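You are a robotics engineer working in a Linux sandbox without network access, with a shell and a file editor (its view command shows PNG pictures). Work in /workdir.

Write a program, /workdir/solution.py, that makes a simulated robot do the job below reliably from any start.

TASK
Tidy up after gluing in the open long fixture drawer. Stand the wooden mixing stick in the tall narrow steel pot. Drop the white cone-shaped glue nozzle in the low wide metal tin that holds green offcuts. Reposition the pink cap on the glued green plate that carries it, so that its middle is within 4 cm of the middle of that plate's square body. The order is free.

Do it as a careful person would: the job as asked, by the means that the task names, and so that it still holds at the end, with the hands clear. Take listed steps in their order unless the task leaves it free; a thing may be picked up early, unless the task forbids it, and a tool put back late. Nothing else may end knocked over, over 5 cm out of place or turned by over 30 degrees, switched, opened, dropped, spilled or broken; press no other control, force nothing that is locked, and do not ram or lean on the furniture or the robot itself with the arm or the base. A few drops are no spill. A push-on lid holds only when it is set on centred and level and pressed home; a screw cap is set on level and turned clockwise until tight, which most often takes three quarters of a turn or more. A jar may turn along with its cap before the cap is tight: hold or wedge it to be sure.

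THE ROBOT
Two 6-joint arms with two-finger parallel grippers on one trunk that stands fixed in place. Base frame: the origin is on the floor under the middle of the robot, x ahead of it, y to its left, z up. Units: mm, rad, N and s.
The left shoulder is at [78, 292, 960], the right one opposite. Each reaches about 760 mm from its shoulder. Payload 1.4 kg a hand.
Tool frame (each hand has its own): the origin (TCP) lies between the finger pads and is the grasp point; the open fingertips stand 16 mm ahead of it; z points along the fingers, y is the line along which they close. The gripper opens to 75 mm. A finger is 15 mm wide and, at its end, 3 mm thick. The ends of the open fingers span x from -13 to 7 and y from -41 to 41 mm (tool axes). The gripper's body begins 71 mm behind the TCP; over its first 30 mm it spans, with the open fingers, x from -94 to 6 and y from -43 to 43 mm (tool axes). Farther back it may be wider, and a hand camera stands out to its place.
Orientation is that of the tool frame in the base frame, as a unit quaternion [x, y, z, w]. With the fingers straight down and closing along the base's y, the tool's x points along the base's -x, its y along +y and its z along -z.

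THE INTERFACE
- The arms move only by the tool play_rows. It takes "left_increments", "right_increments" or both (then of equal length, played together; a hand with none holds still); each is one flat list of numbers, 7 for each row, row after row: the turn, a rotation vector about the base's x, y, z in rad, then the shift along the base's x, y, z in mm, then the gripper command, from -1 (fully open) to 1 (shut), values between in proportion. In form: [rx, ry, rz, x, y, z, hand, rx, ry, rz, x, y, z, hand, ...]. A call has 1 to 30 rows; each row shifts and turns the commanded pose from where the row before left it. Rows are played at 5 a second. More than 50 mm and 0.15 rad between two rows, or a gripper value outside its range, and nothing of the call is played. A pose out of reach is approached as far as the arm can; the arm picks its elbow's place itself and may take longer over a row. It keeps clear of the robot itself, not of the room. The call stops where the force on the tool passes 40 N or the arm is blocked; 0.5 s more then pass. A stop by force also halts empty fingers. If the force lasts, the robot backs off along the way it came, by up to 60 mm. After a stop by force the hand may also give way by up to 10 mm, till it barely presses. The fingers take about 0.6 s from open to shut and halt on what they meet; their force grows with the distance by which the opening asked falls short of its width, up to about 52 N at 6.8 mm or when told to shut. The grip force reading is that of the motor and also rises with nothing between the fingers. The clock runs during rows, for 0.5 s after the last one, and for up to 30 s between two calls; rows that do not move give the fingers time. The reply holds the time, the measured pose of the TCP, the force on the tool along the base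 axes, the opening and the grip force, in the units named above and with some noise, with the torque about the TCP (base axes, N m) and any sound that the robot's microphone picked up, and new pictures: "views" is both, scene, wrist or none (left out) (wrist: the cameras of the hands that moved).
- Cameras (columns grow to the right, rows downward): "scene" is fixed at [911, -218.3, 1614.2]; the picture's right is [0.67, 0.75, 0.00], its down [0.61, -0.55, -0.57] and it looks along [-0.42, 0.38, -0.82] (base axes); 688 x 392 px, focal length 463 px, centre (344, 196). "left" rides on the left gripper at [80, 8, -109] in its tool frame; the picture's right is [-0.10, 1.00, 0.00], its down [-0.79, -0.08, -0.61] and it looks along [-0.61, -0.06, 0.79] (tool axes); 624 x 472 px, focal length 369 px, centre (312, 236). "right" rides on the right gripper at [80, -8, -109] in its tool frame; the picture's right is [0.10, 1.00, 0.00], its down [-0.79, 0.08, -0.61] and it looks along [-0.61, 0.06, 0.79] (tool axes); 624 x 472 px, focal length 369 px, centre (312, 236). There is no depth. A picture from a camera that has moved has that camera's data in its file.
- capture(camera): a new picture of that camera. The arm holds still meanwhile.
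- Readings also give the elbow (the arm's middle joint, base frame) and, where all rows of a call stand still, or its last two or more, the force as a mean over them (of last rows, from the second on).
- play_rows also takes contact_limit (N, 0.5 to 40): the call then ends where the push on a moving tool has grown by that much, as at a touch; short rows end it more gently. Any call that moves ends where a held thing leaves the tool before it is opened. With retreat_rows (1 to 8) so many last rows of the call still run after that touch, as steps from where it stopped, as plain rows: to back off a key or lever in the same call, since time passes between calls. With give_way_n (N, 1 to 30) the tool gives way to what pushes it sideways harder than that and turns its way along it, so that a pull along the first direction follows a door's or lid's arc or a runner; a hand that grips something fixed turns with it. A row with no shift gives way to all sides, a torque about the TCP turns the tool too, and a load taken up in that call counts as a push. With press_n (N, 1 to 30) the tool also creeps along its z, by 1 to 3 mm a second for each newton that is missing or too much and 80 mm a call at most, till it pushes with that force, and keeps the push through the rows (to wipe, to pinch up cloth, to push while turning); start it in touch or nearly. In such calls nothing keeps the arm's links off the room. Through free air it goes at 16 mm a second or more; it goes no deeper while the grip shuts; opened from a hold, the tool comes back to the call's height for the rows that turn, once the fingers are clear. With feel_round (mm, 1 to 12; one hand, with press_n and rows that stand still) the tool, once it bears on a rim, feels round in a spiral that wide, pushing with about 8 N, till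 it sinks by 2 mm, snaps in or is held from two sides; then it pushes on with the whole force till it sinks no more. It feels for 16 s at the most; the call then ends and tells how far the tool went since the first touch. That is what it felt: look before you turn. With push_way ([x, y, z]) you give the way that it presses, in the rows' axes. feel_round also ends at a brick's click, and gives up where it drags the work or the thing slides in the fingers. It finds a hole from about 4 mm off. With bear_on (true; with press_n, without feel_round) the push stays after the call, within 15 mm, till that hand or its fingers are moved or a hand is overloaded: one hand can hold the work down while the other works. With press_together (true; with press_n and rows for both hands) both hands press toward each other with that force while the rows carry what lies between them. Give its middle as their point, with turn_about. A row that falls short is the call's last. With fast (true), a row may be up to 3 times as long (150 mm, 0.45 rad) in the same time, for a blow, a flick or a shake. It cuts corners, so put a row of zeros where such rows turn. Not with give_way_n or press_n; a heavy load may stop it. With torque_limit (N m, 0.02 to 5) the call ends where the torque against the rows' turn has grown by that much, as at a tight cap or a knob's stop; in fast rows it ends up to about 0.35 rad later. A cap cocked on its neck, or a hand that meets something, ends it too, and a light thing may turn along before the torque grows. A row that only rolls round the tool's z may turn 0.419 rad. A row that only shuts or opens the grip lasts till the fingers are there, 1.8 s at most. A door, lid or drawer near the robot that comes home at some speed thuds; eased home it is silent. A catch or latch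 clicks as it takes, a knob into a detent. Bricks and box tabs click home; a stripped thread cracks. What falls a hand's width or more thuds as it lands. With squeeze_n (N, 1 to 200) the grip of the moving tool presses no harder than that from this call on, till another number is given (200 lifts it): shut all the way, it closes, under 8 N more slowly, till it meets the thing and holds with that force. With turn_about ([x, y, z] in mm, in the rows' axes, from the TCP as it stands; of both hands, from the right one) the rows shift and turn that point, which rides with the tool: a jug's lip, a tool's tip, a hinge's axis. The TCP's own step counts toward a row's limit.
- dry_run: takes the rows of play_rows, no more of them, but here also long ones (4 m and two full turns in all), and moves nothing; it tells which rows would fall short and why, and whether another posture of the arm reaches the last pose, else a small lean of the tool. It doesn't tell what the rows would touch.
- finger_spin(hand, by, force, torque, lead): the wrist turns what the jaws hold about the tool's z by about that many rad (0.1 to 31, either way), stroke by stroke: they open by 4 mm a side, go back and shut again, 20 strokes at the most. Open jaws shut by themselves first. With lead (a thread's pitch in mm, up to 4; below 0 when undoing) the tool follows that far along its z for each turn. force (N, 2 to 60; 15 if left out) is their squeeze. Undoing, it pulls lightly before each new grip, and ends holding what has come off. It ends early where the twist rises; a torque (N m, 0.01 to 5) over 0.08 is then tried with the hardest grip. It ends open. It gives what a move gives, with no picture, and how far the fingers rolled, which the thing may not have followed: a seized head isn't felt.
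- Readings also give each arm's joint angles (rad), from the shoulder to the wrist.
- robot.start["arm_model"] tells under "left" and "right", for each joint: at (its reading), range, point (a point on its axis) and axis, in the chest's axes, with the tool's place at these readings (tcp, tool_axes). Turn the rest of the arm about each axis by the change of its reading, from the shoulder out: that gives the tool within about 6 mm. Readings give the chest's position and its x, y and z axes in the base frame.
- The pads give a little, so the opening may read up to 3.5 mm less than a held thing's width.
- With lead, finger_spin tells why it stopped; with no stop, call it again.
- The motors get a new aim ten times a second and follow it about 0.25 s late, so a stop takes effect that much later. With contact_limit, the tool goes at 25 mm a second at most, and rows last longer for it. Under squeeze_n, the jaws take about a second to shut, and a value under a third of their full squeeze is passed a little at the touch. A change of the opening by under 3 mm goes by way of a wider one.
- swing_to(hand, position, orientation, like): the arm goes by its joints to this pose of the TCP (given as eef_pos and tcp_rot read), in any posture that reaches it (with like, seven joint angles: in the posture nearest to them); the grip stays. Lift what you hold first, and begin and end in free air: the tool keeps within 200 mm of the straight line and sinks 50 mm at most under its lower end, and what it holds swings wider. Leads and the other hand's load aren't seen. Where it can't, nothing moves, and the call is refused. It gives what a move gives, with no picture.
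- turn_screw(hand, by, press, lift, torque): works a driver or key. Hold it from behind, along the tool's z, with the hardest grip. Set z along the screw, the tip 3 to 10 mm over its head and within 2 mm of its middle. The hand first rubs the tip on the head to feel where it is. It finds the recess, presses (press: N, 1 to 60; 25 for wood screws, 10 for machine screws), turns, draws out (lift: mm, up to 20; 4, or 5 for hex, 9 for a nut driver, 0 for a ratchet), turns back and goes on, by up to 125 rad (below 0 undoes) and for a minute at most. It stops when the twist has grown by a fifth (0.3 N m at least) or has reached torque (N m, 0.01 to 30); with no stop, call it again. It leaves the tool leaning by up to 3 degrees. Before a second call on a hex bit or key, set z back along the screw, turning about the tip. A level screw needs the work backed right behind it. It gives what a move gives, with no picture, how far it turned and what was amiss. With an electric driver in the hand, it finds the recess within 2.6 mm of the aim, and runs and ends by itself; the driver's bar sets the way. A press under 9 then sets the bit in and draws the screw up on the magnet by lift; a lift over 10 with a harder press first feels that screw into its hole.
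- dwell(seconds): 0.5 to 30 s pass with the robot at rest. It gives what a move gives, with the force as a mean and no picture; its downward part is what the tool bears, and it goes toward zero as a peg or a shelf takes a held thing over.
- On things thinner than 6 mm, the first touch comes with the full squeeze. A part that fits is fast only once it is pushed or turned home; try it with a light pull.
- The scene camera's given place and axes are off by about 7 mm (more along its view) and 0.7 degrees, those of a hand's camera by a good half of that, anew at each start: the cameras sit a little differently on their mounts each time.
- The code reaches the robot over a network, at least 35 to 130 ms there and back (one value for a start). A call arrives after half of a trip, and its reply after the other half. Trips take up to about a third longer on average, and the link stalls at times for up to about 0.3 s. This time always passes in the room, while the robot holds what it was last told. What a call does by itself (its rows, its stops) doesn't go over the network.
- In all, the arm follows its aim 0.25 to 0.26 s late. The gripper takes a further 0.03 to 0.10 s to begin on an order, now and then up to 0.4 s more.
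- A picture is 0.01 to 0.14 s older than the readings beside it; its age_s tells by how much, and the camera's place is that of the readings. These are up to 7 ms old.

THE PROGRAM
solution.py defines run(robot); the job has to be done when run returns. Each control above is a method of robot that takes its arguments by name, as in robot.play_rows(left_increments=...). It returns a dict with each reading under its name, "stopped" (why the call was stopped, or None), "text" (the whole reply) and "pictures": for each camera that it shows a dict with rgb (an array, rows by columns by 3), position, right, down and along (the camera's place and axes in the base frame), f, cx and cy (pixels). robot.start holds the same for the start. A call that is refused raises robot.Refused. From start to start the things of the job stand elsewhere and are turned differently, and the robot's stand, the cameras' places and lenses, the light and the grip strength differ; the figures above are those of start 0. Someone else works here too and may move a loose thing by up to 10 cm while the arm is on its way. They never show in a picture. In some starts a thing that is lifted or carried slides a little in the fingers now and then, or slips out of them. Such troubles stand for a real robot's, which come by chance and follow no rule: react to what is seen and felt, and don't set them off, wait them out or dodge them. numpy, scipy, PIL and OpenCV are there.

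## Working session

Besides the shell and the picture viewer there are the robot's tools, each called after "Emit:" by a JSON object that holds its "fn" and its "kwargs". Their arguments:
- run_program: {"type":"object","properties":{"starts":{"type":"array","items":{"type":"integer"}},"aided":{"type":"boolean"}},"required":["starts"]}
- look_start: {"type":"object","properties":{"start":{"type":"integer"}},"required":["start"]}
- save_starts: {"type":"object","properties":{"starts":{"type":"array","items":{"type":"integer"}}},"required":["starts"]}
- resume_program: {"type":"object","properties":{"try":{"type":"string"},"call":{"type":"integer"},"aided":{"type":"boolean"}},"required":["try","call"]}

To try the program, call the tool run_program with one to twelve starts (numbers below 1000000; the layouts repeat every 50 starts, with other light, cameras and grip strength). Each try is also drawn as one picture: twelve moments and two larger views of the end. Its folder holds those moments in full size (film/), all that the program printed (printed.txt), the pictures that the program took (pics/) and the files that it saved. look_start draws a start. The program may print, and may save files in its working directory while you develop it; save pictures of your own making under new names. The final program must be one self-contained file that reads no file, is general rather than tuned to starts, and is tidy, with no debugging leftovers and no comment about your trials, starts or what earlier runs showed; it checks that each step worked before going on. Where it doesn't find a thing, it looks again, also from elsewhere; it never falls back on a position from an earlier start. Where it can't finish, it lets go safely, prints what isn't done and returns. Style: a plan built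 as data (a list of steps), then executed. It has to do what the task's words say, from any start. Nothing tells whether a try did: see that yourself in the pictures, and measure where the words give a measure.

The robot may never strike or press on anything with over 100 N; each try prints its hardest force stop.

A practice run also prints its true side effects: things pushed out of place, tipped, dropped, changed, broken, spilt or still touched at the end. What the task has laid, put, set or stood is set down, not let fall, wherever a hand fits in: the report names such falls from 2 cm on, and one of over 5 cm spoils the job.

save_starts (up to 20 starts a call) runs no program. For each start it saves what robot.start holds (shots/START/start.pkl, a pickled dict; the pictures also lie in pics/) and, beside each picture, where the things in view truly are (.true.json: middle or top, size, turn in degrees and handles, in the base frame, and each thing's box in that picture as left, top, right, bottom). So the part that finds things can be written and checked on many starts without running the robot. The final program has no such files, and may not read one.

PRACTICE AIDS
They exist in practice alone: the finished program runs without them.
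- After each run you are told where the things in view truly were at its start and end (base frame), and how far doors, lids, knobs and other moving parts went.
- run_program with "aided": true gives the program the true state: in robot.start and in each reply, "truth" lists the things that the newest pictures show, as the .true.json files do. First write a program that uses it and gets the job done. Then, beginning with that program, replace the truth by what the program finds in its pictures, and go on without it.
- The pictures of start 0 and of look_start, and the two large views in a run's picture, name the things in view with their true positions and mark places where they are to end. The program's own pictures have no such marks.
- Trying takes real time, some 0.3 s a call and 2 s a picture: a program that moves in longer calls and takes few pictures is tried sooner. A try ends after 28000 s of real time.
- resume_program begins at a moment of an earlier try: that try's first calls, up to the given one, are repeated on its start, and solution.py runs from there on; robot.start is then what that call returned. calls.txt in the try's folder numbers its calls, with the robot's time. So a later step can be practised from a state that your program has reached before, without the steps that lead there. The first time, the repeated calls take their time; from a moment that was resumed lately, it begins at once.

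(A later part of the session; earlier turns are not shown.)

```bash
cd /workdir; cat src/f_errands.py
```

```text
# ---------------------------------------------------------------- the three parts of the job

def lowest_tip(places, axes, opening):
    corners = both_fingers(TIP_CORNERS, opening + 5)
    return places[:, 2] + (axes[:, 2] @ corners.T).min(-1)


def slanted(bearing, tilt, side):
    """The axes of a tool that points down and toward the bearing, and closes level."""
    ahead = heading(bearing)
    return frames(ahead * np.sin(tilt)[:, None] - UP * np.cos(tilt)[:, None], side * np.cross(UP, ahead))


class Errand:
    """Picks up one thing and puts it where it belongs."""
    title, opening, release, widths, squeeze = "", OPEN, OPEN, (0, OPEN), 20
    topples = 0.0     # how far the thing may move once it is let go
    slide = 0.0       # how far the open fingers go level, on to the thing and off it
    blind = 0.0       # the cost of a put in which the scene camera cannot see the thing swing between the pads

    def __init__(self, bench, thing, vessel=None):
        self.bench, self.thing, self.vessel = bench, thing, vessel
        self.taken_from, self.tried = None, False

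    def grasps(self):
        """The tool's places and axes, the ways back from there, the costs, and the thing's axis for each grasp."""
        raise NotImplementedError

    def rests(self):
        """The middles and axes that the thing may be let go at, the ways back from there, and the costs."""
        raise NotImplementedError

    def is_in_place(self):
        raise NotImplementedError

    def is_done(self):
        return not self.bench.held and (not self.vessel or self.vessel.found) and self.is_in_place()

    def slid_back(self, places, axes):
        return places - self.slide * (unit(axes[..., 2] * [1, 1, 0]) - 0.08 * UP)

    def rate(self, places, axes, ways, costs, opening):
        """Adds to the costs for little room on each way to a place; also gives the joints at the way's start."""
        path = [*np.linspace(self.slid_back(places, axes), places, int(self.slide / 10), endpoint=False),
                *np.linspace(places, places + ways, 4)]
        joints, room = self.bench.arm.solve(np.array(path), axes)
        room, gaps = room.min(0), np.full(len(places), -1.0)
        gaps[room > 0] = self.bench.gaps(joints[:, room > 0], opening, without=[self.thing]).min(0)
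        costs = costs + 25 * np.exp(-gaps.clip(0) / 4) + 15 * np.exp(-room.clip(0) / 10)
        return np.where(gaps > 0, costs, np.inf), joints[-1]

    def best_put(self, hold, joints, stay=1.5):
        """The cost, the tool's place and axes, and the way back for putting down what is held so."""
        middles, ways_along, ways, costs = (np.repeat(part, 24, 0) for part in self.rests())
        spins = turn(UP * np.resize(np.arange(24) * np.pi / 12, (len(costs), 1)))
        axes = frames(ways_along, [0.6, 0.8, 0.01]) @ spins @ frames(hold[1], [0, 1, 0]).T
        places = middles - axes @ hold[0]
        facing = abs(dot(unit(places + ways - self.bench.scene_camera[0]), axes[..., 1]))
        costs = costs + self.blind * (1 - ramp(facing, 0.3, 0.55))
        costs, before = self.rate(places, axes, ways, costs, self.release)
        costs = costs + stay * length(before - joints)
        best = costs.argmin()
        return costs[best], places[best], axes[best], ways[best]

    def best_grasp(self, stay):
        """The grasp that is easiest together with its put; stay weighs the way from where the arm is."""
        places, axes, ways, costs, thing_axes = self.grasps()
        costs, before = self.rate(places, axes, ways, costs, self.opening)
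        costs = costs + stay * length(before - self.bench.arm.wanted)
        costs[costs < np.inf] += 30 * np.exp(-self.bench.free_gaps(before[costs < np.inf]) / 5)
        best, puts = (np.inf,), {}
        for index in np.argsort(costs):
            if costs[index] >= best[0]:
                break
            hold = (self.thing.middle - places[index]) @ axes[index] * [1, 0, 1], unit(thing_axes[index] @ axes[index] * [1, 0, 1])
            key = (*np.round(hold[1], 1), round(hold[0] @ hold[1] / 5))
            if key not in puts:
                puts[key] = self.best_put(hold, before[index])[0]
            if costs[index] + puts[key] < best[0]:
                best = costs[index] + puts[key], places[index], axes[index], ways[index], hold
        if best[0] == np.inf:
            raise NoRoom(f"there is no room to take the {self.thing.name} and put it down")
        return best[1:]

    def come_before(self, choose, target):
        """Goes to the start of the chosen way in, and looks there, until the target is known to be in its place
        and the choice made anew begins where the hand is."""
        bench, arm = self.bench, self.bench.arm
        choice, unmoved = choose(False), []
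        for _ in range(6):
            place, axes, way = choice[:3]
            bench.travel(arm.solve(place + way, axes)[0])
            bench.look()
            self.check_grip()
            gone = {thing: thing.middle for thing in bench.missing(target) if thing not in unmoved}
            if gone:
                bench.survey(gone)
                unmoved += [thing for thing, middle in gone.items() if length(thing.middle - middle) < 6]
            choice = choose(not gone)
            place, axes, way = choice[:3]
            here, turned = arm.pose()
            if not gone and length(place + way - here) < 25 and length(turn_between(turned, axes)) < 0.2:
                arm.line(place + way, axes, 10)
                bench.way_out = place + way, axes
                return choice
        raise Trouble(f"the hand does not get into place for the {self.thing.name}")

    def fills_grip(self):
        return self.widths[0] < self.bench.arm.opening < self.widths[1]

    def check_grip(self):
        if self.bench.held and not self.fills_grip():
            raise Trouble(f"the {self.thing.name} is not in the hand")

    def go_in(self, place, axes, way):
        self.bench.arm.line(place + 14 * unit(way), axes, 10)
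        self.bench.arm.settle(1.7)
        self.bench.arm.line(place, axes, 4)

    def pick_up(self):
        bench, arm = self.bench, self.bench.arm
        place, axes, way, hold = self.come_before(lambda stay: self.best_grasp(40 if stay else 1), self.thing)
        arm.set_grip(self.opening, 2)
        self.thing.handled = True
        entry = self.slid_back(place, axes)
        self.go_in(entry, axes, place + way - entry)
        if self.slide:
            arm.settle(2.5, tries=2)
            arm.line(place, axes, 6)
        arm.settle(2.5, tries=2)
        arm.set_grip(0, 6, squeeze_n=self.squeeze)
        bench.held, bench.hold, self.taken_from = self.thing, hold, (place, axes, way)
        self.check_grip()
        arm.line(place + 22 * UP, axes, 6)
        bench.back_out()
        self.check_grip()

    def choose_put(self, stay):
        cost, *put = self.best_put(self.bench.hold, self.bench.arm.wanted, 40 if stay else 1.5)
        if cost == np.inf:
            raise NoRoom(f"there is no room to put the {self.thing.name} down")
        return put

    def let_go_at(self, place, axes, way):
        bench, arm = self.bench, self.bench.arm
        self.go_in(place, axes, way)
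        self.check_grip()
        self.thing.place_at(place + axes @ bench.hold[0], axes @ bench.hold[1], self.topples)
        arm.open_to(self.release)
        bench.held = None
        if self.slide:
            arm.line(self.slid_back(place, axes), axes, 6)
            bench.way_out = self.slid_back(place, axes) + UP * way[2], axes
        bench.back_out()
        arm.set_grip(0, 6, squeeze_n=self.squeeze)
        if self.fills_grip():
            bench.held = self.thing
            raise Trouble(f"the {self.thing.name} has stayed in the hand")
        arm.set_grip(OPEN, 4)

    def carry_out(self):
        bench = self.bench
        if bench.held not in (None, self.thing):
            raise Trouble(f"the hand still holds the {bench.held.name}")
        sought = [thing for thing in (self.vessel, self.thing) if thing in bench.loose_things() and (self.tried or not thing.found)]
        self.tried = True
        if sought:
            bench.survey(sought)
        if not bench.held:
            self.pick_up()
        self.let_go_at(*self.come_before(self.choose_put, self.vessel))

    def recover(self):
        """After trouble: leaves the tight place, and opens a hand that has lost its load."""
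        bench, arm = self.bench, self.bench.arm
        if bench.held is self.thing and not self.fills_grip():
            bench.held = None
            arm.open_to(min(max(self.opening, arm.opening + 6), OPEN))
        bench.back_out()
        if not bench.held:
            arm.open_to(OPEN)

    def give_up(self):
        """Sets a thing that is still held down where it was taken."""
        if self.bench.held is self.thing:
            place, axes, way = self.taken_from
            self.bench.travel(self.bench.arm.solve(place + way, axes)[0])
            self.bench.way_out = place + way, axes
            self.let_go_at(place + 2 * UP, axes, way)


class RodErrand(Errand):
    """Grips a rod across, at station along its axis. The lower fingertip, opened to tip_opening, keeps tip_gap above
    the ground, unless it has to brush the ground to reach least_depth past the rod's axis."""
    station, ends, tip_gap, tip_opening, least_depth = 0.0, [1], 0.0, 0.0, 0.0
    in_vessel = 0.0   # the match that shows the rod in its vessel

    def grasps(self):
        end, side, tilt, lean = combinations(self.ends, [-1, 1], np.radians(np.arange(-30, 61, 10)),
                                             np.radians(np.arange(-40, 41, 5))).T[..., None]
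        axis = end * self.thing.axis
        level = unit(axis * [1, 1, 0])
        axes = turn(level * lean) @ frames(np.sin(tilt) * level - np.cos(tilt) * UP, side * np.cross(UP, level))
        gripped = self.thing.middle + self.station * axis
        places, inward = gripped - axes @ PAD, apply(turn(level * lean), -UP)
        ground = np.where(gripped[:, 2] > PLATE_Z, np.maximum(ground_at(gripped), ground_at(self.thing.middle)), FLOOR_Z)
        rise = (ground + self.tip_gap - lowest_tip(places, axes, self.tip_opening)).clip(0) / -inward[:, 2]
        brush = (rise + self.least_depth - (unapply(axes, inward) @ (TIP_CORNERS - PAD).T).max(-1)).clip(0)
        costs = (25 * lean ** 2 + 3 * tilt ** 2)[:, 0] + 0.15 * brush ** 2
        return places - inward * (rise - brush)[:, None], axes, 65 * unit(UP - axes[..., 2]), costs, axis

    def is_in_vessel(self, trials, steps, inside):
        """Whether the rod shows in one of these poses in the vessel, from one side or another."""
        bench, views = self.bench, []
        self.thing.stowed = True
        for _ in range(3):
            bench.look_at(self.vessel.middle + UP * self.vessel.height / 2, views)
            views.append(bench.views[0])
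            if self.vessel in bench.missing():
                bench.survey([self.vessel])
                views = bench.views[:1]
            bench.shade(views + bench.views[1:])
            match, middle, axis = self.thing.best_of(views + bench.views[1:], trials, steps, inside, self.thing.slack + 0.5)
            if match >= self.in_vessel:
                self.thing.place_at(middle, axis, self.topples / 3)
                return True
        self.thing.stowed = False
        return False


class DropNozzle(RodErrand):
    title, opening, release, widths = "drop the glue nozzle in the tin", 38.0, 36.0, (12, 26)
    station, tip_gap, tip_opening, least_depth, in_vessel = -36.5, 3.0, 38.0, 5.0, 0.12

    def rests(self):
        bearing, pitch = combinations(np.radians(np.arange(0, 360, 15)), np.radians([40, 50, 60])).T
        axis = heading(bearing) * np.cos(pitch)[:, None] - UP * np.sin(pitch)[:, None]
        tip = self.vessel.middle * [1, 1, 0] + 30 * heading(bearing) + (FLOOR_Z + 9) * UP
        lane = tip[:, None] + apply(turn(UP * bearing[:, None])[:, None], combinations([-16, -11, -6], [-5, 0, 5], [8, 18]))
        offcuts = np.min([np.where(view.seen(view.pixel(lane), length(lane - view.place)) > 0.5, view.at(view.near_green, lane), 1)
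                          for view in self.vessel.views], 0)
        return tip - self.thing.half * axis, axis, np.tile(62 * UP, (len(pitch), 1)), 12 * (pitch - 0.7) + 12 * offcuts.mean(1)

    def is_in_place(self):
        def inside(trials):
            pitch = trials[:, 4:].clip(-0.75, 0.75)
            play = 50 - self.thing.half * np.cos(pitch)
            offset = trials[:, :2] / np.maximum(length(trials[:, :2])[:, None] / play, 1)
            height = FLOOR_Z + 3 + self.thing.half * abs(np.sin(pitch)) + trials[:, 2:3].clip(0, 16)
            return np.c_[self.vessel.middle[:2] + offset, height], heading(trials[:, 3]) * np.cos(pitch) - UP * np.sin(pitch)

        trials = combinations(range(-16, 17, 4), range(-16, 17, 4), [2, 8, 14],
                              np.radians(np.arange(0, 360, 8)), np.radians(np.arange(-40, 41, 10)))
        return self.is_in_vessel(trials, [4, 4, 4, 0.1, 0.1], inside)


class StandStick(RodErrand):
    title, opening, release, widths = "stand the mixing stick in the pot", 26.0, 45.0, (3, 13)
    station, ends, tip_gap, tip_opening, least_depth, in_vessel = -42.0, [-1, 1], -1.5, 8.0, 3.5, 0.25
    topples, blind = 45.0, 12.0

    def rests(self):
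        bearing, lean = np.r_[[(0, 0)], combinations(np.radians(np.arange(0, 360, 45)), np.radians([9, 18]))].T
        axis = heading(bearing) * np.sin(lean)[:, None] - UP * np.cos(lean)[:, None]
        foot = self.vessel.middle + axis * (FLOOR_Z + 6 - self.vessel.middle[2]) / axis[:, 2:]
        return foot - self.thing.half * axis, axis, -92 * axis, 40 * lean ** 2

    def is_in_place(self):
        def inside(trials):
            foot, mouth = (part / np.maximum(length(part) / 24, 1)[:, None] for part in np.split(trials, 2, 1))
            axis = unit(np.c_[foot - mouth, np.full(len(foot), 6 - self.vessel.height)])
            return np.c_[self.vessel.middle[:2] + foot, np.full(len(foot), FLOOR_Z + 6)] - self.thing.half * axis, axis

        return self.is_in_vessel(combinations(*[np.arange(-24, 25, 4)] * 4), [4] * 4, inside)


class CentreCap(Errand):
    title, widths, slide = "set the pink cap on the plate's middle", (62, 74.3), 50.0
    near = 33.0   # from the plate's middle: the 40 mm that are asked, less the doubt of the measure

    def grasps(self):
        """The fingers may either stop a little short of the cap's middle to be in reach, or keep high to pass over the nub."""
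        bearing, side, tilt, kind = combinations(np.radians(np.arange(0, 360, 7.5)), [-1, 1], np.radians(np.arange(5, 71, 5)), range(4)).T
        short, high, risk = np.array([(0, 5, 0), (9, 5, 4), (17, 5, 14), (2, 13.5, 6)])[kind.astype(int)].T
        ahead, axes = heading(bearing), slanted(bearing, tilt, side[:, None])
        places = self.thing.middle - axes @ (PAD * [1, 1, 0]) - (short * np.sin(tilt))[:, None] * ahead
        places[:, 2] += ground_at(self.thing.middle) + high - lowest_tip(places, axes, OPEN)
        return places, axes, 45 * UP - self.slide * ahead, 4 * (tilt - 0.5) ** 2 + risk, np.tile(UP, (len(tilt), 1))

    def rests(self):
        spots = NUB + combinations([-17, -9, 0, 9], [-12, -4, 4])
        middles, axes = self.thing.lying(spots)
        gaps = np.min([np.full(len(spots), 99)] + [thing.distance(middles) - self.thing.radius for thing in self.bench.loose_things()
                                                   if thing is not self.thing and thing.middle is not None], 0)
        costs = np.where(gaps > 4, 0.1 * length(spots) + 0.1 * length(spots - NUB), np.inf)
        return middles + UP, axes, np.tile(36 * UP, (len(spots), 1)), costs

    def is_in_place(self):
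        bench = self.bench
        bench.look_at(UP * PLATE_Z)
        bench.shade(bench.views)
        return bench.find(self.thing, bench.views) and length(self.thing.middle[:2]) < self.near
```

```bash
cd /workdir; cat src/c_arm.py; cat src/g_plan.py; cat src/z_dev.py
```

```text
# ---------------------------------------------------------------- the arm

OPEN = 75.0
PAD = np.array([-2.0, 0.0, 8.0])
TIP_CORNERS = np.array([(7.0, 0, 16), (-10, 0, 16)])
NO_LOAD = np.zeros((0, 4))
TIP_BALLS = np.array([(3.0, 2, 12, 4), (-7, 2, 12, 4)])
FINGER_BALLS = np.array([(x, side, z, r) for z, side, r, xs in [(0, 3.5, 3.5, (3, -6, -16)), (-15, 5.5, 5.5, (1, -12, -26)),
                                                              (-30, 8, 8, (-1, -20, -38)), (-50, 12, 12, (-5, -30, -55, -78))]
                         for x in xs], float)
PALM_BALLS = np.array([(x, y, -86, 17) for x in (-10, -44, -78) for y in (-28, 0, 28)]
                      + [(-44, 0, z, 32) for z in (-115, -145, -175)]
                      + [(x, 5, -121, 8) for x in (0, 20, 40, 60)] + [(87, 8, -118, 19)], float)
LINK_RADII = np.array([50.0, 40, 40, 45, 38, 42])
FINGER_OUTLINE = np.array([[(-9, -0.4, 11), (-35, 0.8, -21)], [(5, 4.3, 12), (6, 6.8, -4)], [(6, 8.7, -12), (6, 17.7, -34)]])
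FRICTION = np.radians([0.18, 0.8, 0.26, 0.27, 0.34, 0.28])   # how far each moving joint trails its aim
MOST_OFFSET = np.array([14, 14, 14, 0.04, 0.04, 0.04])

# What the readings are off by: the joints, the arm's foot, the camera on its mount, and the rest at this posture.
JOINTS, FOOT, MOUNT, REST = slice(0, 6), slice(6, 9), slice(9, 15), slice(15, 21)
LASTING = np.arange(21) < REST.start
USUAL_ERRORS = np.r_[np.radians([1, 0.7, 0.7, 3, 2, 1.5]), 14, 14, 4, [0.007] * 3, 2.5, 2.5, 5, [0.004] * 3, [1.5] * 3]


def both_fingers(points, opening):
    """Points of one finger, given from its inner face, on both fingers."""
    one = np.array(points, float)
    one[:, 1] += opening / 2
    other = one.copy()
    other[:, 1] *= -1
    return np.r_[one, other]


def read_pose(reply, side):
    return np.array(reply[side + "_eef_pos"], float), Rotation.from_quat(reply[side + "_tcp_rot"]).as_matrix()


class Kinematics:
    """The chain of one arm in the base frame: a swivel, three pitch joints, a wrist yaw and a roll."""

    def __init__(self, start, side):
        model = start["arm_model"][side]
        points, axes, at = np.array(model["point"]) + start["chest position"], np.array(model["axis"]), model["at"]
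        self.range = np.array(model["range"])[[0, 1, 3, 4, 5, 6]]
        self.foot = np.r_[points[0, :2], points[1, 2]]
        self.shoulder = length(points[1] - self.foot)
        forearm = points[4] - points[3]
        self.upper, self.fore = length(points[3] - points[1]), length(forearm)
        self.bend = at[1] + at[3] - np.arctan2(length(forearm[:2]), forearm[2])
        self.wrist = abs((points[5] - points[4]) @ np.cross(axes[4], axes[5]))
        centre = points[5] + axes[5] * ((points[4] - points[5]) @ axes[5])
        self.tool = np.array(model["tool_axes"]) @ (np.array(model["tcp"]) + start["chest position"] - centre)

    def chain(self, joints):
        """The tool's place and axes, and the middles of the balls that cover the links."""
        q = np.moveaxis(np.asarray(joints, float), -1, 0)[..., None]
        out = heading(-q[0, ..., 0])

        def way(pitch):
            return np.sin(pitch) * out + np.cos(pitch) * UP

        elbow = self.foot + self.shoulder * out + self.upper * way(q[1])
        wrist = elbow + self.fore * way(q[1] + q[2] - self.bend)
        down, ahead = way(q[1] + q[2] + q[3]), way(q[1] + q[2] + q[3] - np.pi / 2)
        centre = wrist + self.wrist * down
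        z = np.sin(q[4]) * down - np.cos(q[4]) * np.cross(UP, out)
        x = -np.cos(q[5]) * ahead + np.sin(q[5]) * np.cross(z, ahead)
        axes = np.stack([x, np.cross(z, x), z], -1)
        links = np.stack([elbow, (2 * elbow + wrist) / 3, (elbow + 2 * wrist) / 3, wrist, centre, centre + 62 * ahead], -2)
        return centre + axes @ self.tool, axes, links

    def solve(self, place, axes):
        """The joints for a pose of the tool, and by how many mm the arm could stretch farther."""
        centre = place - axes @ self.tool - self.foot
        bearing = np.arctan2(centre[..., 1], centre[..., 0])
        out, z = heading(bearing), axes[..., 2]
        tilt = np.arctan2(dot(z, out), -z[..., 2])
        yaw = np.pi / 2 + np.arcsin(np.clip(dot(z, np.cross(UP, out)), -1, 1))
        far = length(centre[..., :2]) - self.shoulder - self.wrist * np.sin(tilt)
        high = centre[..., 2] + self.wrist * np.cos(tilt)
        span = np.hypot(far, high)
        fold = np.arccos(np.clip((span ** 2 - self.upper ** 2 - self.fore ** 2) / (2 * self.upper * self.fore), -1, 1))
        lift = np.arctan2(far, high) - np.arctan2(self.fore * np.sin(fold), self.upper + self.fore * np.cos(fold))
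        ahead = out * np.cos(tilt)[..., None] + UP * np.sin(tilt)[..., None]
        roll = np.arctan2(-dot(axes[..., 1], ahead), -dot(axes[..., 0], ahead))
        joints = vec(-bearing, lift, fold + self.bend, np.pi - tilt - lift - fold - self.bend, yaw, roll)
        return joints, self.upper + self.fore - span


class Arm:
    """One arm in the drawer's frame. It learns from its camera where it truly is, and moves against its friction."""

    def __init__(self, robot, side, origin, axes, reply):
        self.robot, self.side, self.origin, self.axes = robot, side, origin, axes
        self.kinematics = Kinematics(robot.start, side)
        self.errors, self.spread = np.zeros(21), np.diag(USUAL_ERRORS ** 2)
        self.grip, self.fits, self.sightings = OPEN, 0, []
        self.read(reply)
        self.take_up_from_here()
        place, axes = read_pose(robot.start, side)
        lens = View(robot.start["pictures"][side])
        self.lens_place, self.lens_axes = (lens.place - place) @ axes, axes.T @ lens.axes

    def read(self, reply):
        self.reading = read_pose(reply, self.side)
        self.joints = self.kinematics.solve(*self.reading)[0]
        self.opening, self.grip_force = reply[self.side + "_width"], reply[self.side + "_finger_force"]

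    def take_up_from_here(self):
        self.aim, self.wanted = self.reading, self.joints
        self.senses, self.offset = np.zeros(6), np.array([0, 0, 2.0, 0, 0, 0])

    # Where it is.

    def pose(self, joints=None, errors=None):
        """The true place and axes of the tool at these joint readings."""
        errors = self.errors if errors is None else errors
        place, axes, _ = self.kinematics.chain((self.joints if joints is None else joints) + errors[..., JOINTS])
        rest = errors[..., REST]
        return (place - self.origin) @ self.axes + errors[..., FOOT] + rest[..., 3:], turn(rest[..., :3]) @ self.axes.T @ axes

    def solve(self, place, axes):
        """The joint readings for a true pose, and the room (as mm) that is left to the reach and the joints' ends."""
        rest = self.errors[REST]
        joints, spare = self.kinematics.solve((place - self.errors[FOOT] - rest[3:]) @ self.axes.T + self.origin,
                                              self.axes @ turn(-rest[:3]) @ axes)
        joints = joints - self.errors[JOINTS]
        low, high = self.kinematics.range.T
        return joints, np.minimum(spare - 6, 150 * np.minimum(joints - low, high - joints).min(-1) - 3)

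    def balls(self, joints, opening, load=NO_LOAD):
        """Balls that cover the load (given in the tool's frame), the fingers but for their tips, the hand and the links."""
        place, axes = self.pose(joints)
        local = np.r_[load, both_fingers(FINGER_BALLS, opening), PALM_BALLS]
        hand = place[..., None, :] + local[:, :3] @ np.swapaxes(axes, -1, -2)
        links = self.kinematics.chain(joints + self.errors[JOINTS])[2]
        middles = np.concatenate([hand, (links - self.origin) @ self.axes + self.errors[FOOT]], -2)
        return middles, np.r_[local[:, 3], LINK_RADII]

    def camera(self, joints, errors):
        place, axes = self.pose(joints, errors)
        mount = errors[..., MOUNT]
        return (place + apply(axes, self.lens_place + mount[..., 3:] @ self.lens_axes.T),
                axes @ self.lens_axes @ turn(mount[..., :3]))

    def learn(self, view, field, edges, parts, strict):
        """Corrects the named parts of the errors by where these edges lie in the picture; returns the fit's support."""
        steps = np.zeros(21)
        steps[parts] = 1e-4
        places, axes = self.camera(view.joints, self.errors + np.diag(steps))
        slope = np.c_[turn_between(view.axes, axes) @ view.axes, (places - view.place) @ view.axes].T / 1e-4
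        spread = slope @ self.spread @ slope.T + np.diag([1e-3] * 3 + [0.3] * 3) ** 2
        fit = fit_camera(view, field, edges, spread, strict)
        if not fit:
            return 0
        gain = self.spread @ slope.T @ np.linalg.inv(spread)
        self.errors = self.errors + gain @ fit[0]
        self.spread = self.spread - gain @ (spread - fit[1]) @ gain.T
        view.place, view.axes = self.camera(view.joints, self.errors)
        return fit[2]

    def learn_from_plates(self, view):
        self.errors, self.spread = self.errors * LASTING, self.spread * np.outer(LASTING, LASTING) + np.diag(USUAL_ERRORS * ~LASTING) ** 2
        view.place, view.axes = self.camera(view.joints, self.errors)
        view.support = self.learn(view, view.green, plate_edges(view), slice(None), True)
        return view.support

    def reconsider(self):
        """Works the errors out afresh, beginning with the newest view, and keeps that if the views fit it clearly better."""
        errors, spread, views = self.errors, self.spread, self.sightings
        places, axes, supports = zip(*((view.place, view.axes, view.support) for view in views))
        self.errors, self.spread = np.zeros(21), np.diag(USUAL_ERRORS ** 2)
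        self.errors[MOUNT] = errors[MOUNT]
        if (self.learn_from_plates(views[-1]) > 1.1 * supports[-1] + 8
                and sum(map(self.learn_from_plates, views)) > 1.15 * sum(supports) + 15):
            self.fits = sum(view.support > 0 for view in views)
            return
        self.errors, self.spread = errors, spread
        for view, *state in zip(views, places, axes, supports):
            view.place, view.axes, view.support = state

    def see(self, picture, empty):
        """The view of the hand's camera, after learning from the fingers' and the plates' outlines in it."""
        view = View(picture, *self.camera(self.joints, self.errors))
        view.joints = self.joints
        view.clear[int(0.74 * len(view.clear)):] = 0
        if empty and self.opening > OPEN - 3:
            place, axes = self.pose()
            points = np.linspace(FINGER_OUTLINE[:, 0], FINGER_OUTLINE[:, 1], 8, axis=1).reshape(-1, 3)
            along = both_fingers(np.repeat(unit(np.diff(FINGER_OUTLINE, axis=1)[:, 0]), 8, 0), 0)
            out = both_fingers(np.repeat([(0, -1, 0), (0, 1, 0), (0, 1, 0)], 8, 0), 0)
            edges = place + both_fingers(points, self.opening) @ axes.T, along @ axes.T, out @ axes.T
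            self.learn(view, -1.5 * view.light, edges, MOUNT, False)
        place, axes = self.pose()
        border = int(np.clip(5 * np.sqrt(self.spread[MOUNT, MOUNT][3, 3]), 4, 14))
        for piece in ([(6, 0, 16), (5, 4, 16), (6, 9, -12), (6, 0, -50), (-9, 0, 14), (-60, 0, -50)],
                      [(6, 9, -12), (6, 28, -55), (6, 0, -55)]):
            for finger in np.split(both_fingers(piece, self.opening), 2):
                view.hide(place + finger @ axes.T, border)
        hide_overhead(view)
        self.fits += self.learn_from_plates(view) > 0
        self.sightings = sorted(self.sightings, key=lambda earlier: earlier.support)[-4:] + [view]
        self.reconsider()
        return view

    # How it moves.

    def play(self, aims, **options):
        """Plays a row for each of these poses in the base frame, or more where the step is too long for one."""
        rows = []
        for place, axes in aims:
            twist, shift = turn_between(self.aim[1], axes), place - self.aim[0]
            parts = int(max(length(twist) / 0.14, length(shift) / 45)) + 1
            rows += [[*twist / parts, *shift / parts, 1 - 2 * self.grip / OPEN]] * parts
            self.aim = place, axes
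        for first in range(0, len(rows), 30):
            reply = self.robot.play_rows(**{self.side + "_increments": np.ravel(rows[first:first + 30]).tolist()}, **options)
            self.read(reply)
            if reply["stopped"] or "out of reach" in reply["text"]:
                self.take_up_from_here()
                raise Trouble(reply["stopped"] or "a pose is out of reach")
        return reply

    def follow(self, corners, pace):
        """Goes straight by the joints through these readings, by at most pace mm a row, and learns from where it ends."""
        aims = []
        for corner in corners:
            places, axes, _ = self.kinematics.chain(np.linspace(self.wanted, corner, 9))
            far = max(length(np.diff(places, axis=0)).max(), 270 * length(turn_between(axes[:-1], axes[1:])).max())
            self.senses = np.where(abs(corner - self.wanted) > 0.001, np.sign(corner - self.wanted), self.senses)
            aims += list(np.linspace(self.wanted, corner, int(8 * far / pace) + 2)[1:] + FRICTION * self.senses)
            self.wanted = corner
        places, axes, _ = self.kinematics.chain(aims + aims[-1:])
        self.play(zip(places + self.offset[:3], turn(self.offset[3:]) @ axes))
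        place, axes, _ = self.kinematics.chain(self.wanted)
        behind = np.r_[place - self.reading[0], turn_between(self.reading[1], axes)]
        self.offset = np.clip(self.offset + 0.5 * behind, -MOST_OFFSET, MOST_OFFSET)

    @property
    def miss(self):
        return length(self.pose(self.wanted)[0] - self.pose()[0])

    def settle(self, within, tries=3):
        """Works off what friction has left between the readings and where they are wanted."""
        for _ in range(tries):
            if self.miss > within:
                behind = self.wanted - self.joints
                self.senses = np.where(abs(behind) > 0.003, np.sign(behind), self.senses)
                self.follow([self.wanted], 20)
        if self.miss > 9:
            raise Trouble("something holds the arm up")

    def line(self, place, axes, pace):
        """Takes the tool straight to a pose nearby."""
        start, begun = self.pose(self.wanted)
        shares = np.linspace(0, 1, int(length(place - start) / pace) + 2)[1:, None]
        joints, room = self.solve(start + shares * (place - start), turn(shares * turn_between(begun, axes)) @ begun)
        if room.min() < -4:
            raise Trouble("a straight move leaves the arm's reach")
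        self.follow(joints, 1.5 * pace)

    def hold_still(self, rows, **options):
        return self.play([self.aim] * rows, **options)

    def set_grip(self, opening, rows, **options):
        self.grip = opening
        self.hold_still(rows, **options)

    def open_to(self, opening):
        """Opens the fingers. From a light hold the gripper may ignore a small change, so it then squeezes first."""
        def still_holds():
            return self.grip_force > 7 and 0 < opening - self.opening < 3.5

        self.set_grip(opening, 5)
        if still_holds():
            self.set_grip(0, 5, squeeze_n=200)
            self.set_grip(opening, 5)
        if still_holds():
            raise Trouble("the fingers do not open")


# ---------------------------------------------------------------- the plan

Step = namedtuple("Step", "title action check needed recover give_up", defaults=(False, None, None))
TRIES, ROUNDS = 4, 2


def make_plan(bench):
    errands = [DropNozzle(bench, bench.nozzle, bench.tin), CentreCap(bench, bench.cap), StandStick(bench, bench.stick, bench.pot)]
    return [Step("park the right hand", bench.make_room, bench.has_room, needed=True),
            Step("find the drawer", bench.find_drawer, lambda: bench.arm is not None, needed=True),
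            Step("survey the drawer", bench.survey, lambda: bench.arm.fits >= 3, needed=True),
            *(Step(errand.title, errand.carry_out, errand.is_done, False, errand.recover, errand.give_up) for errand in errands),
            Step("take the hand away", bench.withdraw, bench.is_clear)]


def perform(step, troubles):
    """Tries a step until its check holds, and tells whether it does."""
    def attempt(part):
        try:
            return part() if part else None
        except troubles as trouble:
            print(f"{step.title}: {trouble}")
            if part is not step.recover:
                attempt(step.recover)

    for _ in range(TRIES):
        attempt(step.action)
        if attempt(step.check):
            return True
    attempt(step.give_up)
    return False


def run(robot):
    plan = make_plan(Bench(robot))
    left = list(plan)
    for _ in range(ROUNDS):
        for step in list(left):
            if perform(step, (Trouble, robot.Refused, ValueError)):
                left.remove(step)
            elif step.needed:
                break
        if not left:
            print("all done")
            return
        left = [step for step in plan if step in left or step is plan[-1]]
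    print("not done:", "; ".join(step.title for step in left[:-1]) or left[0].title)


# ---- development hooks
import pickle, time, traceback
_LOG=[];_T={};_OUT=open('dev.txt','w');_S={}
_NAMES={'mixing stick':'mixing stick','glue nozzle':'glue nozzle','pink cap':'pink cap','steel pot':'stick pot','scrap tin':'scrap tin'}
_RW=turn(UP*np.radians(-45))
np.set_printoptions(precision=1,suppress=True,linewidth=200)
def _p(*a): print('[%3d %4.0f]'%(_S.get('n',0),_S.get('t',0)),*a,file=_OUT,flush=True)
def _truth(r):
    if 'truth' not in r: return
    if 'o' not in _S:
        c=np.array([t for t in r['truth'] if t['name']=='pink cap'][0]['centre'][:2])
        _S['o']=np.r_[np.array([646,4.7])+_RW[:2,:2]@(np.round(_RW[:2,:2].T@(c-[653,96.7])/50)*50),0]
    for t in r['truth']:
        if t['name'] in _NAMES.values():
            m=(np.array(t['centre'])-_S['o'])@_RW
            a=_RW.T@turn(UP*np.radians(t.get('yaw',0)))@turn(np.array([np.radians(t.get('tilt',0)),0,0]))@UP
            if t['name'] in _T and length(m-_T[t['name']][0])>3 and not (_S['b'].held and _NAMES[_S['b'].held.name]==t['name']): _p('  TRUE moved',t['name'],_T[t['name']][0],'->',m,a)
            _T[t['name']]=(m,a)
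_DROP={}
def _RNG(s): return np.random.default_rng(int(s.start['pictures']['scene']['rgb'].sum())+_S['n'])
class _Robot:
    def __init__(s,r): s.r=r;s.start=r.start;s.Refused=r.Refused
    def __getattr__(s,k):
        def f(**kw):
            b=_S['b'];rows=np.reshape(kw.get('left_increments',[]),(-1,7))
            if b and b.held and b.held.name in _DROP and abs(rows[:,:6]).sum()>1:
                _S.setdefault('left',int(_RNG(s).integers(*_DROP[b.held.name])));_S['left']-=len(rows)
                if _S['left']<0:
                    n=len(rows)+_S.pop('left');del _DROP[b.held.name]
                    if n: s.r.play_rows(left_increments=rows[:n].ravel().tolist())
                    s.r.play_rows(left_increments=[0,0,0,0,0,0,max(-1,1-2*(b.arm.opening+12)/75)]*4);_p('FORCED DROP at',b.arm.pose()[0])
                    r=s.r.play_rows(left_increments=[0,0,0,0,0,0,1]*5);r['stopped']='forced drop';_S['n']+=2+bool(n);return r
            r=getattr(s.r,k)(**kw);_S['n']=_S.get('n',0)+1;_S['t']=r.get('t',0);_truth(r)
            ex=[l for l in r['text'].split('\n') if l and not l.startswith(('t:','left_','right_','chest','left joints','right joints','truth'))]
            if (ex and k!='capture') or r['stopped']: _p('  REPLY',r['stopped'],[e[:160] for e in ex[:3]])
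            return r
        return f
def _err(th,m,a):
    if _NAMES[th.name] not in _T: return ''
    tm,ta=_T[_NAMES[th.name]];return 'err %s %.0fdeg'%(m-tm,np.degrees(np.arccos(min(abs(a@ta),1))))
def _wrap(cls,name,after):
    f=getattr(cls,name)
    def g(s,*a,**k):
        t=time.process_time();r=f(s,*a,**k);after(s,r,time.process_time()-t,*a);return r
    setattr(cls,name,g)
def _pack(v): return (cv2.imencode('.png',v.rgb)[1],v.focal,v.centre,v.place,v.axes,np.packbits(v.clear>0.5),v.support)
def _looked(b,r,t):
    _LOG.append(dict(n=_S['n'],views=[_pack(v) for v in b.views],truth=dict(_T),held=b.held and b.held.name,hold=b.hold,pose=b.arm.pose(),joints=b.arm.joints,opening=b.arm.opening,
        est={th.name:(th.middle,th.axis,th.stowed) for th in b.things}))
    _p('look',len(_LOG)-1,'sup %d fits %d'%(b.views[0].support,b.arm.fits),b.arm.pose()[0].round().astype(int))
_wrap(Bench,'look',_looked)
_wrap(Bench,'__init__',lambda b,r,t,*a:_S.update(b=b))
_wrap(Thing,'best_of',lambda th,r,t,v,tr,*a:(sys._getframe(2).f_code.co_name not in('search_nearby','search') or r[0]<th.sure+.05 or th.name=='glue nozzle' or (_NAMES[th.name] in _T and length(r[1]-_T[_NAMES[th.name]][0])>6)) and _p('   ',sys._getframe(2).f_code.co_name,th.name,len(v),'%.2f'%r[0],_err(th,*r[1:]) or r[1],'%.1fs'%t))
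_wrap(Bench,'missing',lambda b,r,t,*a:r and _p('MISSING',[x.name for x in r]))
_wrap(Arm,'follow',lambda a,r,t,c,p:(p<7 or length(a.pose(a.wanted)[0]-a.pose()[0])>7) and _p('    miss',np.round((a.wanted-a.joints)*57.3,1),a.pose(a.wanted)[0]-a.pose()[0]))
_F=[]
_wrap(Arm,'play',lambda a,r,t,aims:_F.append(dict(n=_S['n'],t=_S['t'],wanted=a.wanted,joints=a.joints,offset=a.offset,miss=a.pose(a.wanted)[0]-a.pose()[0],opening=a.opening,held=bool(_S['b'].held),force=r['left_ft_force'],torque=r['left_wrist_torque'])))
_wrap(Arm,'set_grip',lambda a,r,t,o,*x:o==0 and _p('grip',o,'->',a.opening))
_wrap(Errand,'best_grasp',lambda e,r,t,*a:_p('grasp',r[0],'z',np.round(r[1][:,2],2).tolist(),'y',np.round(r[1][:,1],2).tolist(),'hold',r[3][0],'gap %.0f'%e.bench.gaps(e.bench.arm.solve(r[0],r[1])[0],e.opening,without=[e.thing]),'room %.0f'%e.bench.arm.solve(r[0],r[1])[1],'%.1fs'%t))
_wrap(Errand,'choose_put',lambda e,r,t,*a:_p('put',r[0],'z',np.round(r[1][:,2],2).tolist(),'axis',np.round(r[1]@e.bench.hold[1],2).tolist(),'gap %.0f'%e.bench.gaps(e.bench.arm.solve(r[0],r[1])[0],e.release,without=[e.thing]),'room %.0f'%e.bench.arm.solve(r[0],r[1])[1],'%.1fs'%t))
import sys
_FORCE={}
def _force():
    k=int(_S['seed'])
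    if 'lean' in _FORCE:
        g=DropNozzle.grasps;want=_FORCE['lean'][k%len(_FORCE['lean'])]
        def grasps(e):
            p,R,w,c,a=g(e);return p,R,w,c+(0 if e.thing.handled else 8*abs(np.degrees(np.arcsin(abs(R[:,2,1])))-want)),a
        DropNozzle.grasps=grasps
    if 'capto' in _FORCE:
        r0=CentreCap.rests;to=_FORCE['capto'][k%len(_FORCE['capto'])];lg=CentreCap.let_go_at
        def rests(e):
            if _S.get('capput'): return r0(e)
            m,a=e.thing.lying(np.array([to],float));return m+UP,a,36*UP[None],np.zeros(1)
        def let_go_at(e,*a): lg(e,*a);_S['capput']=1
        CentreCap.rests,CentreCap.let_go_at=rests,let_go_at
_run=run;_print=print
def print(*a,**k):
    _print(*a,**k)
    if 'file' not in k: _p('PRINT',*a)
def run(robot):
    _S['b']=None;_truth(robot.start);_S['seed']=robot.start['pictures']['scene']['rgb'].sum();_force()
    try: _run(_Robot(robot))
    except Exception: _print(traceback.format_exc()[-300:]);_p(traceback.format_exc())
    finally: pickle.dump(_LOG,open('log.pkl','wb'));pickle.dump(_F,open('fric.pkl','wb'))
```

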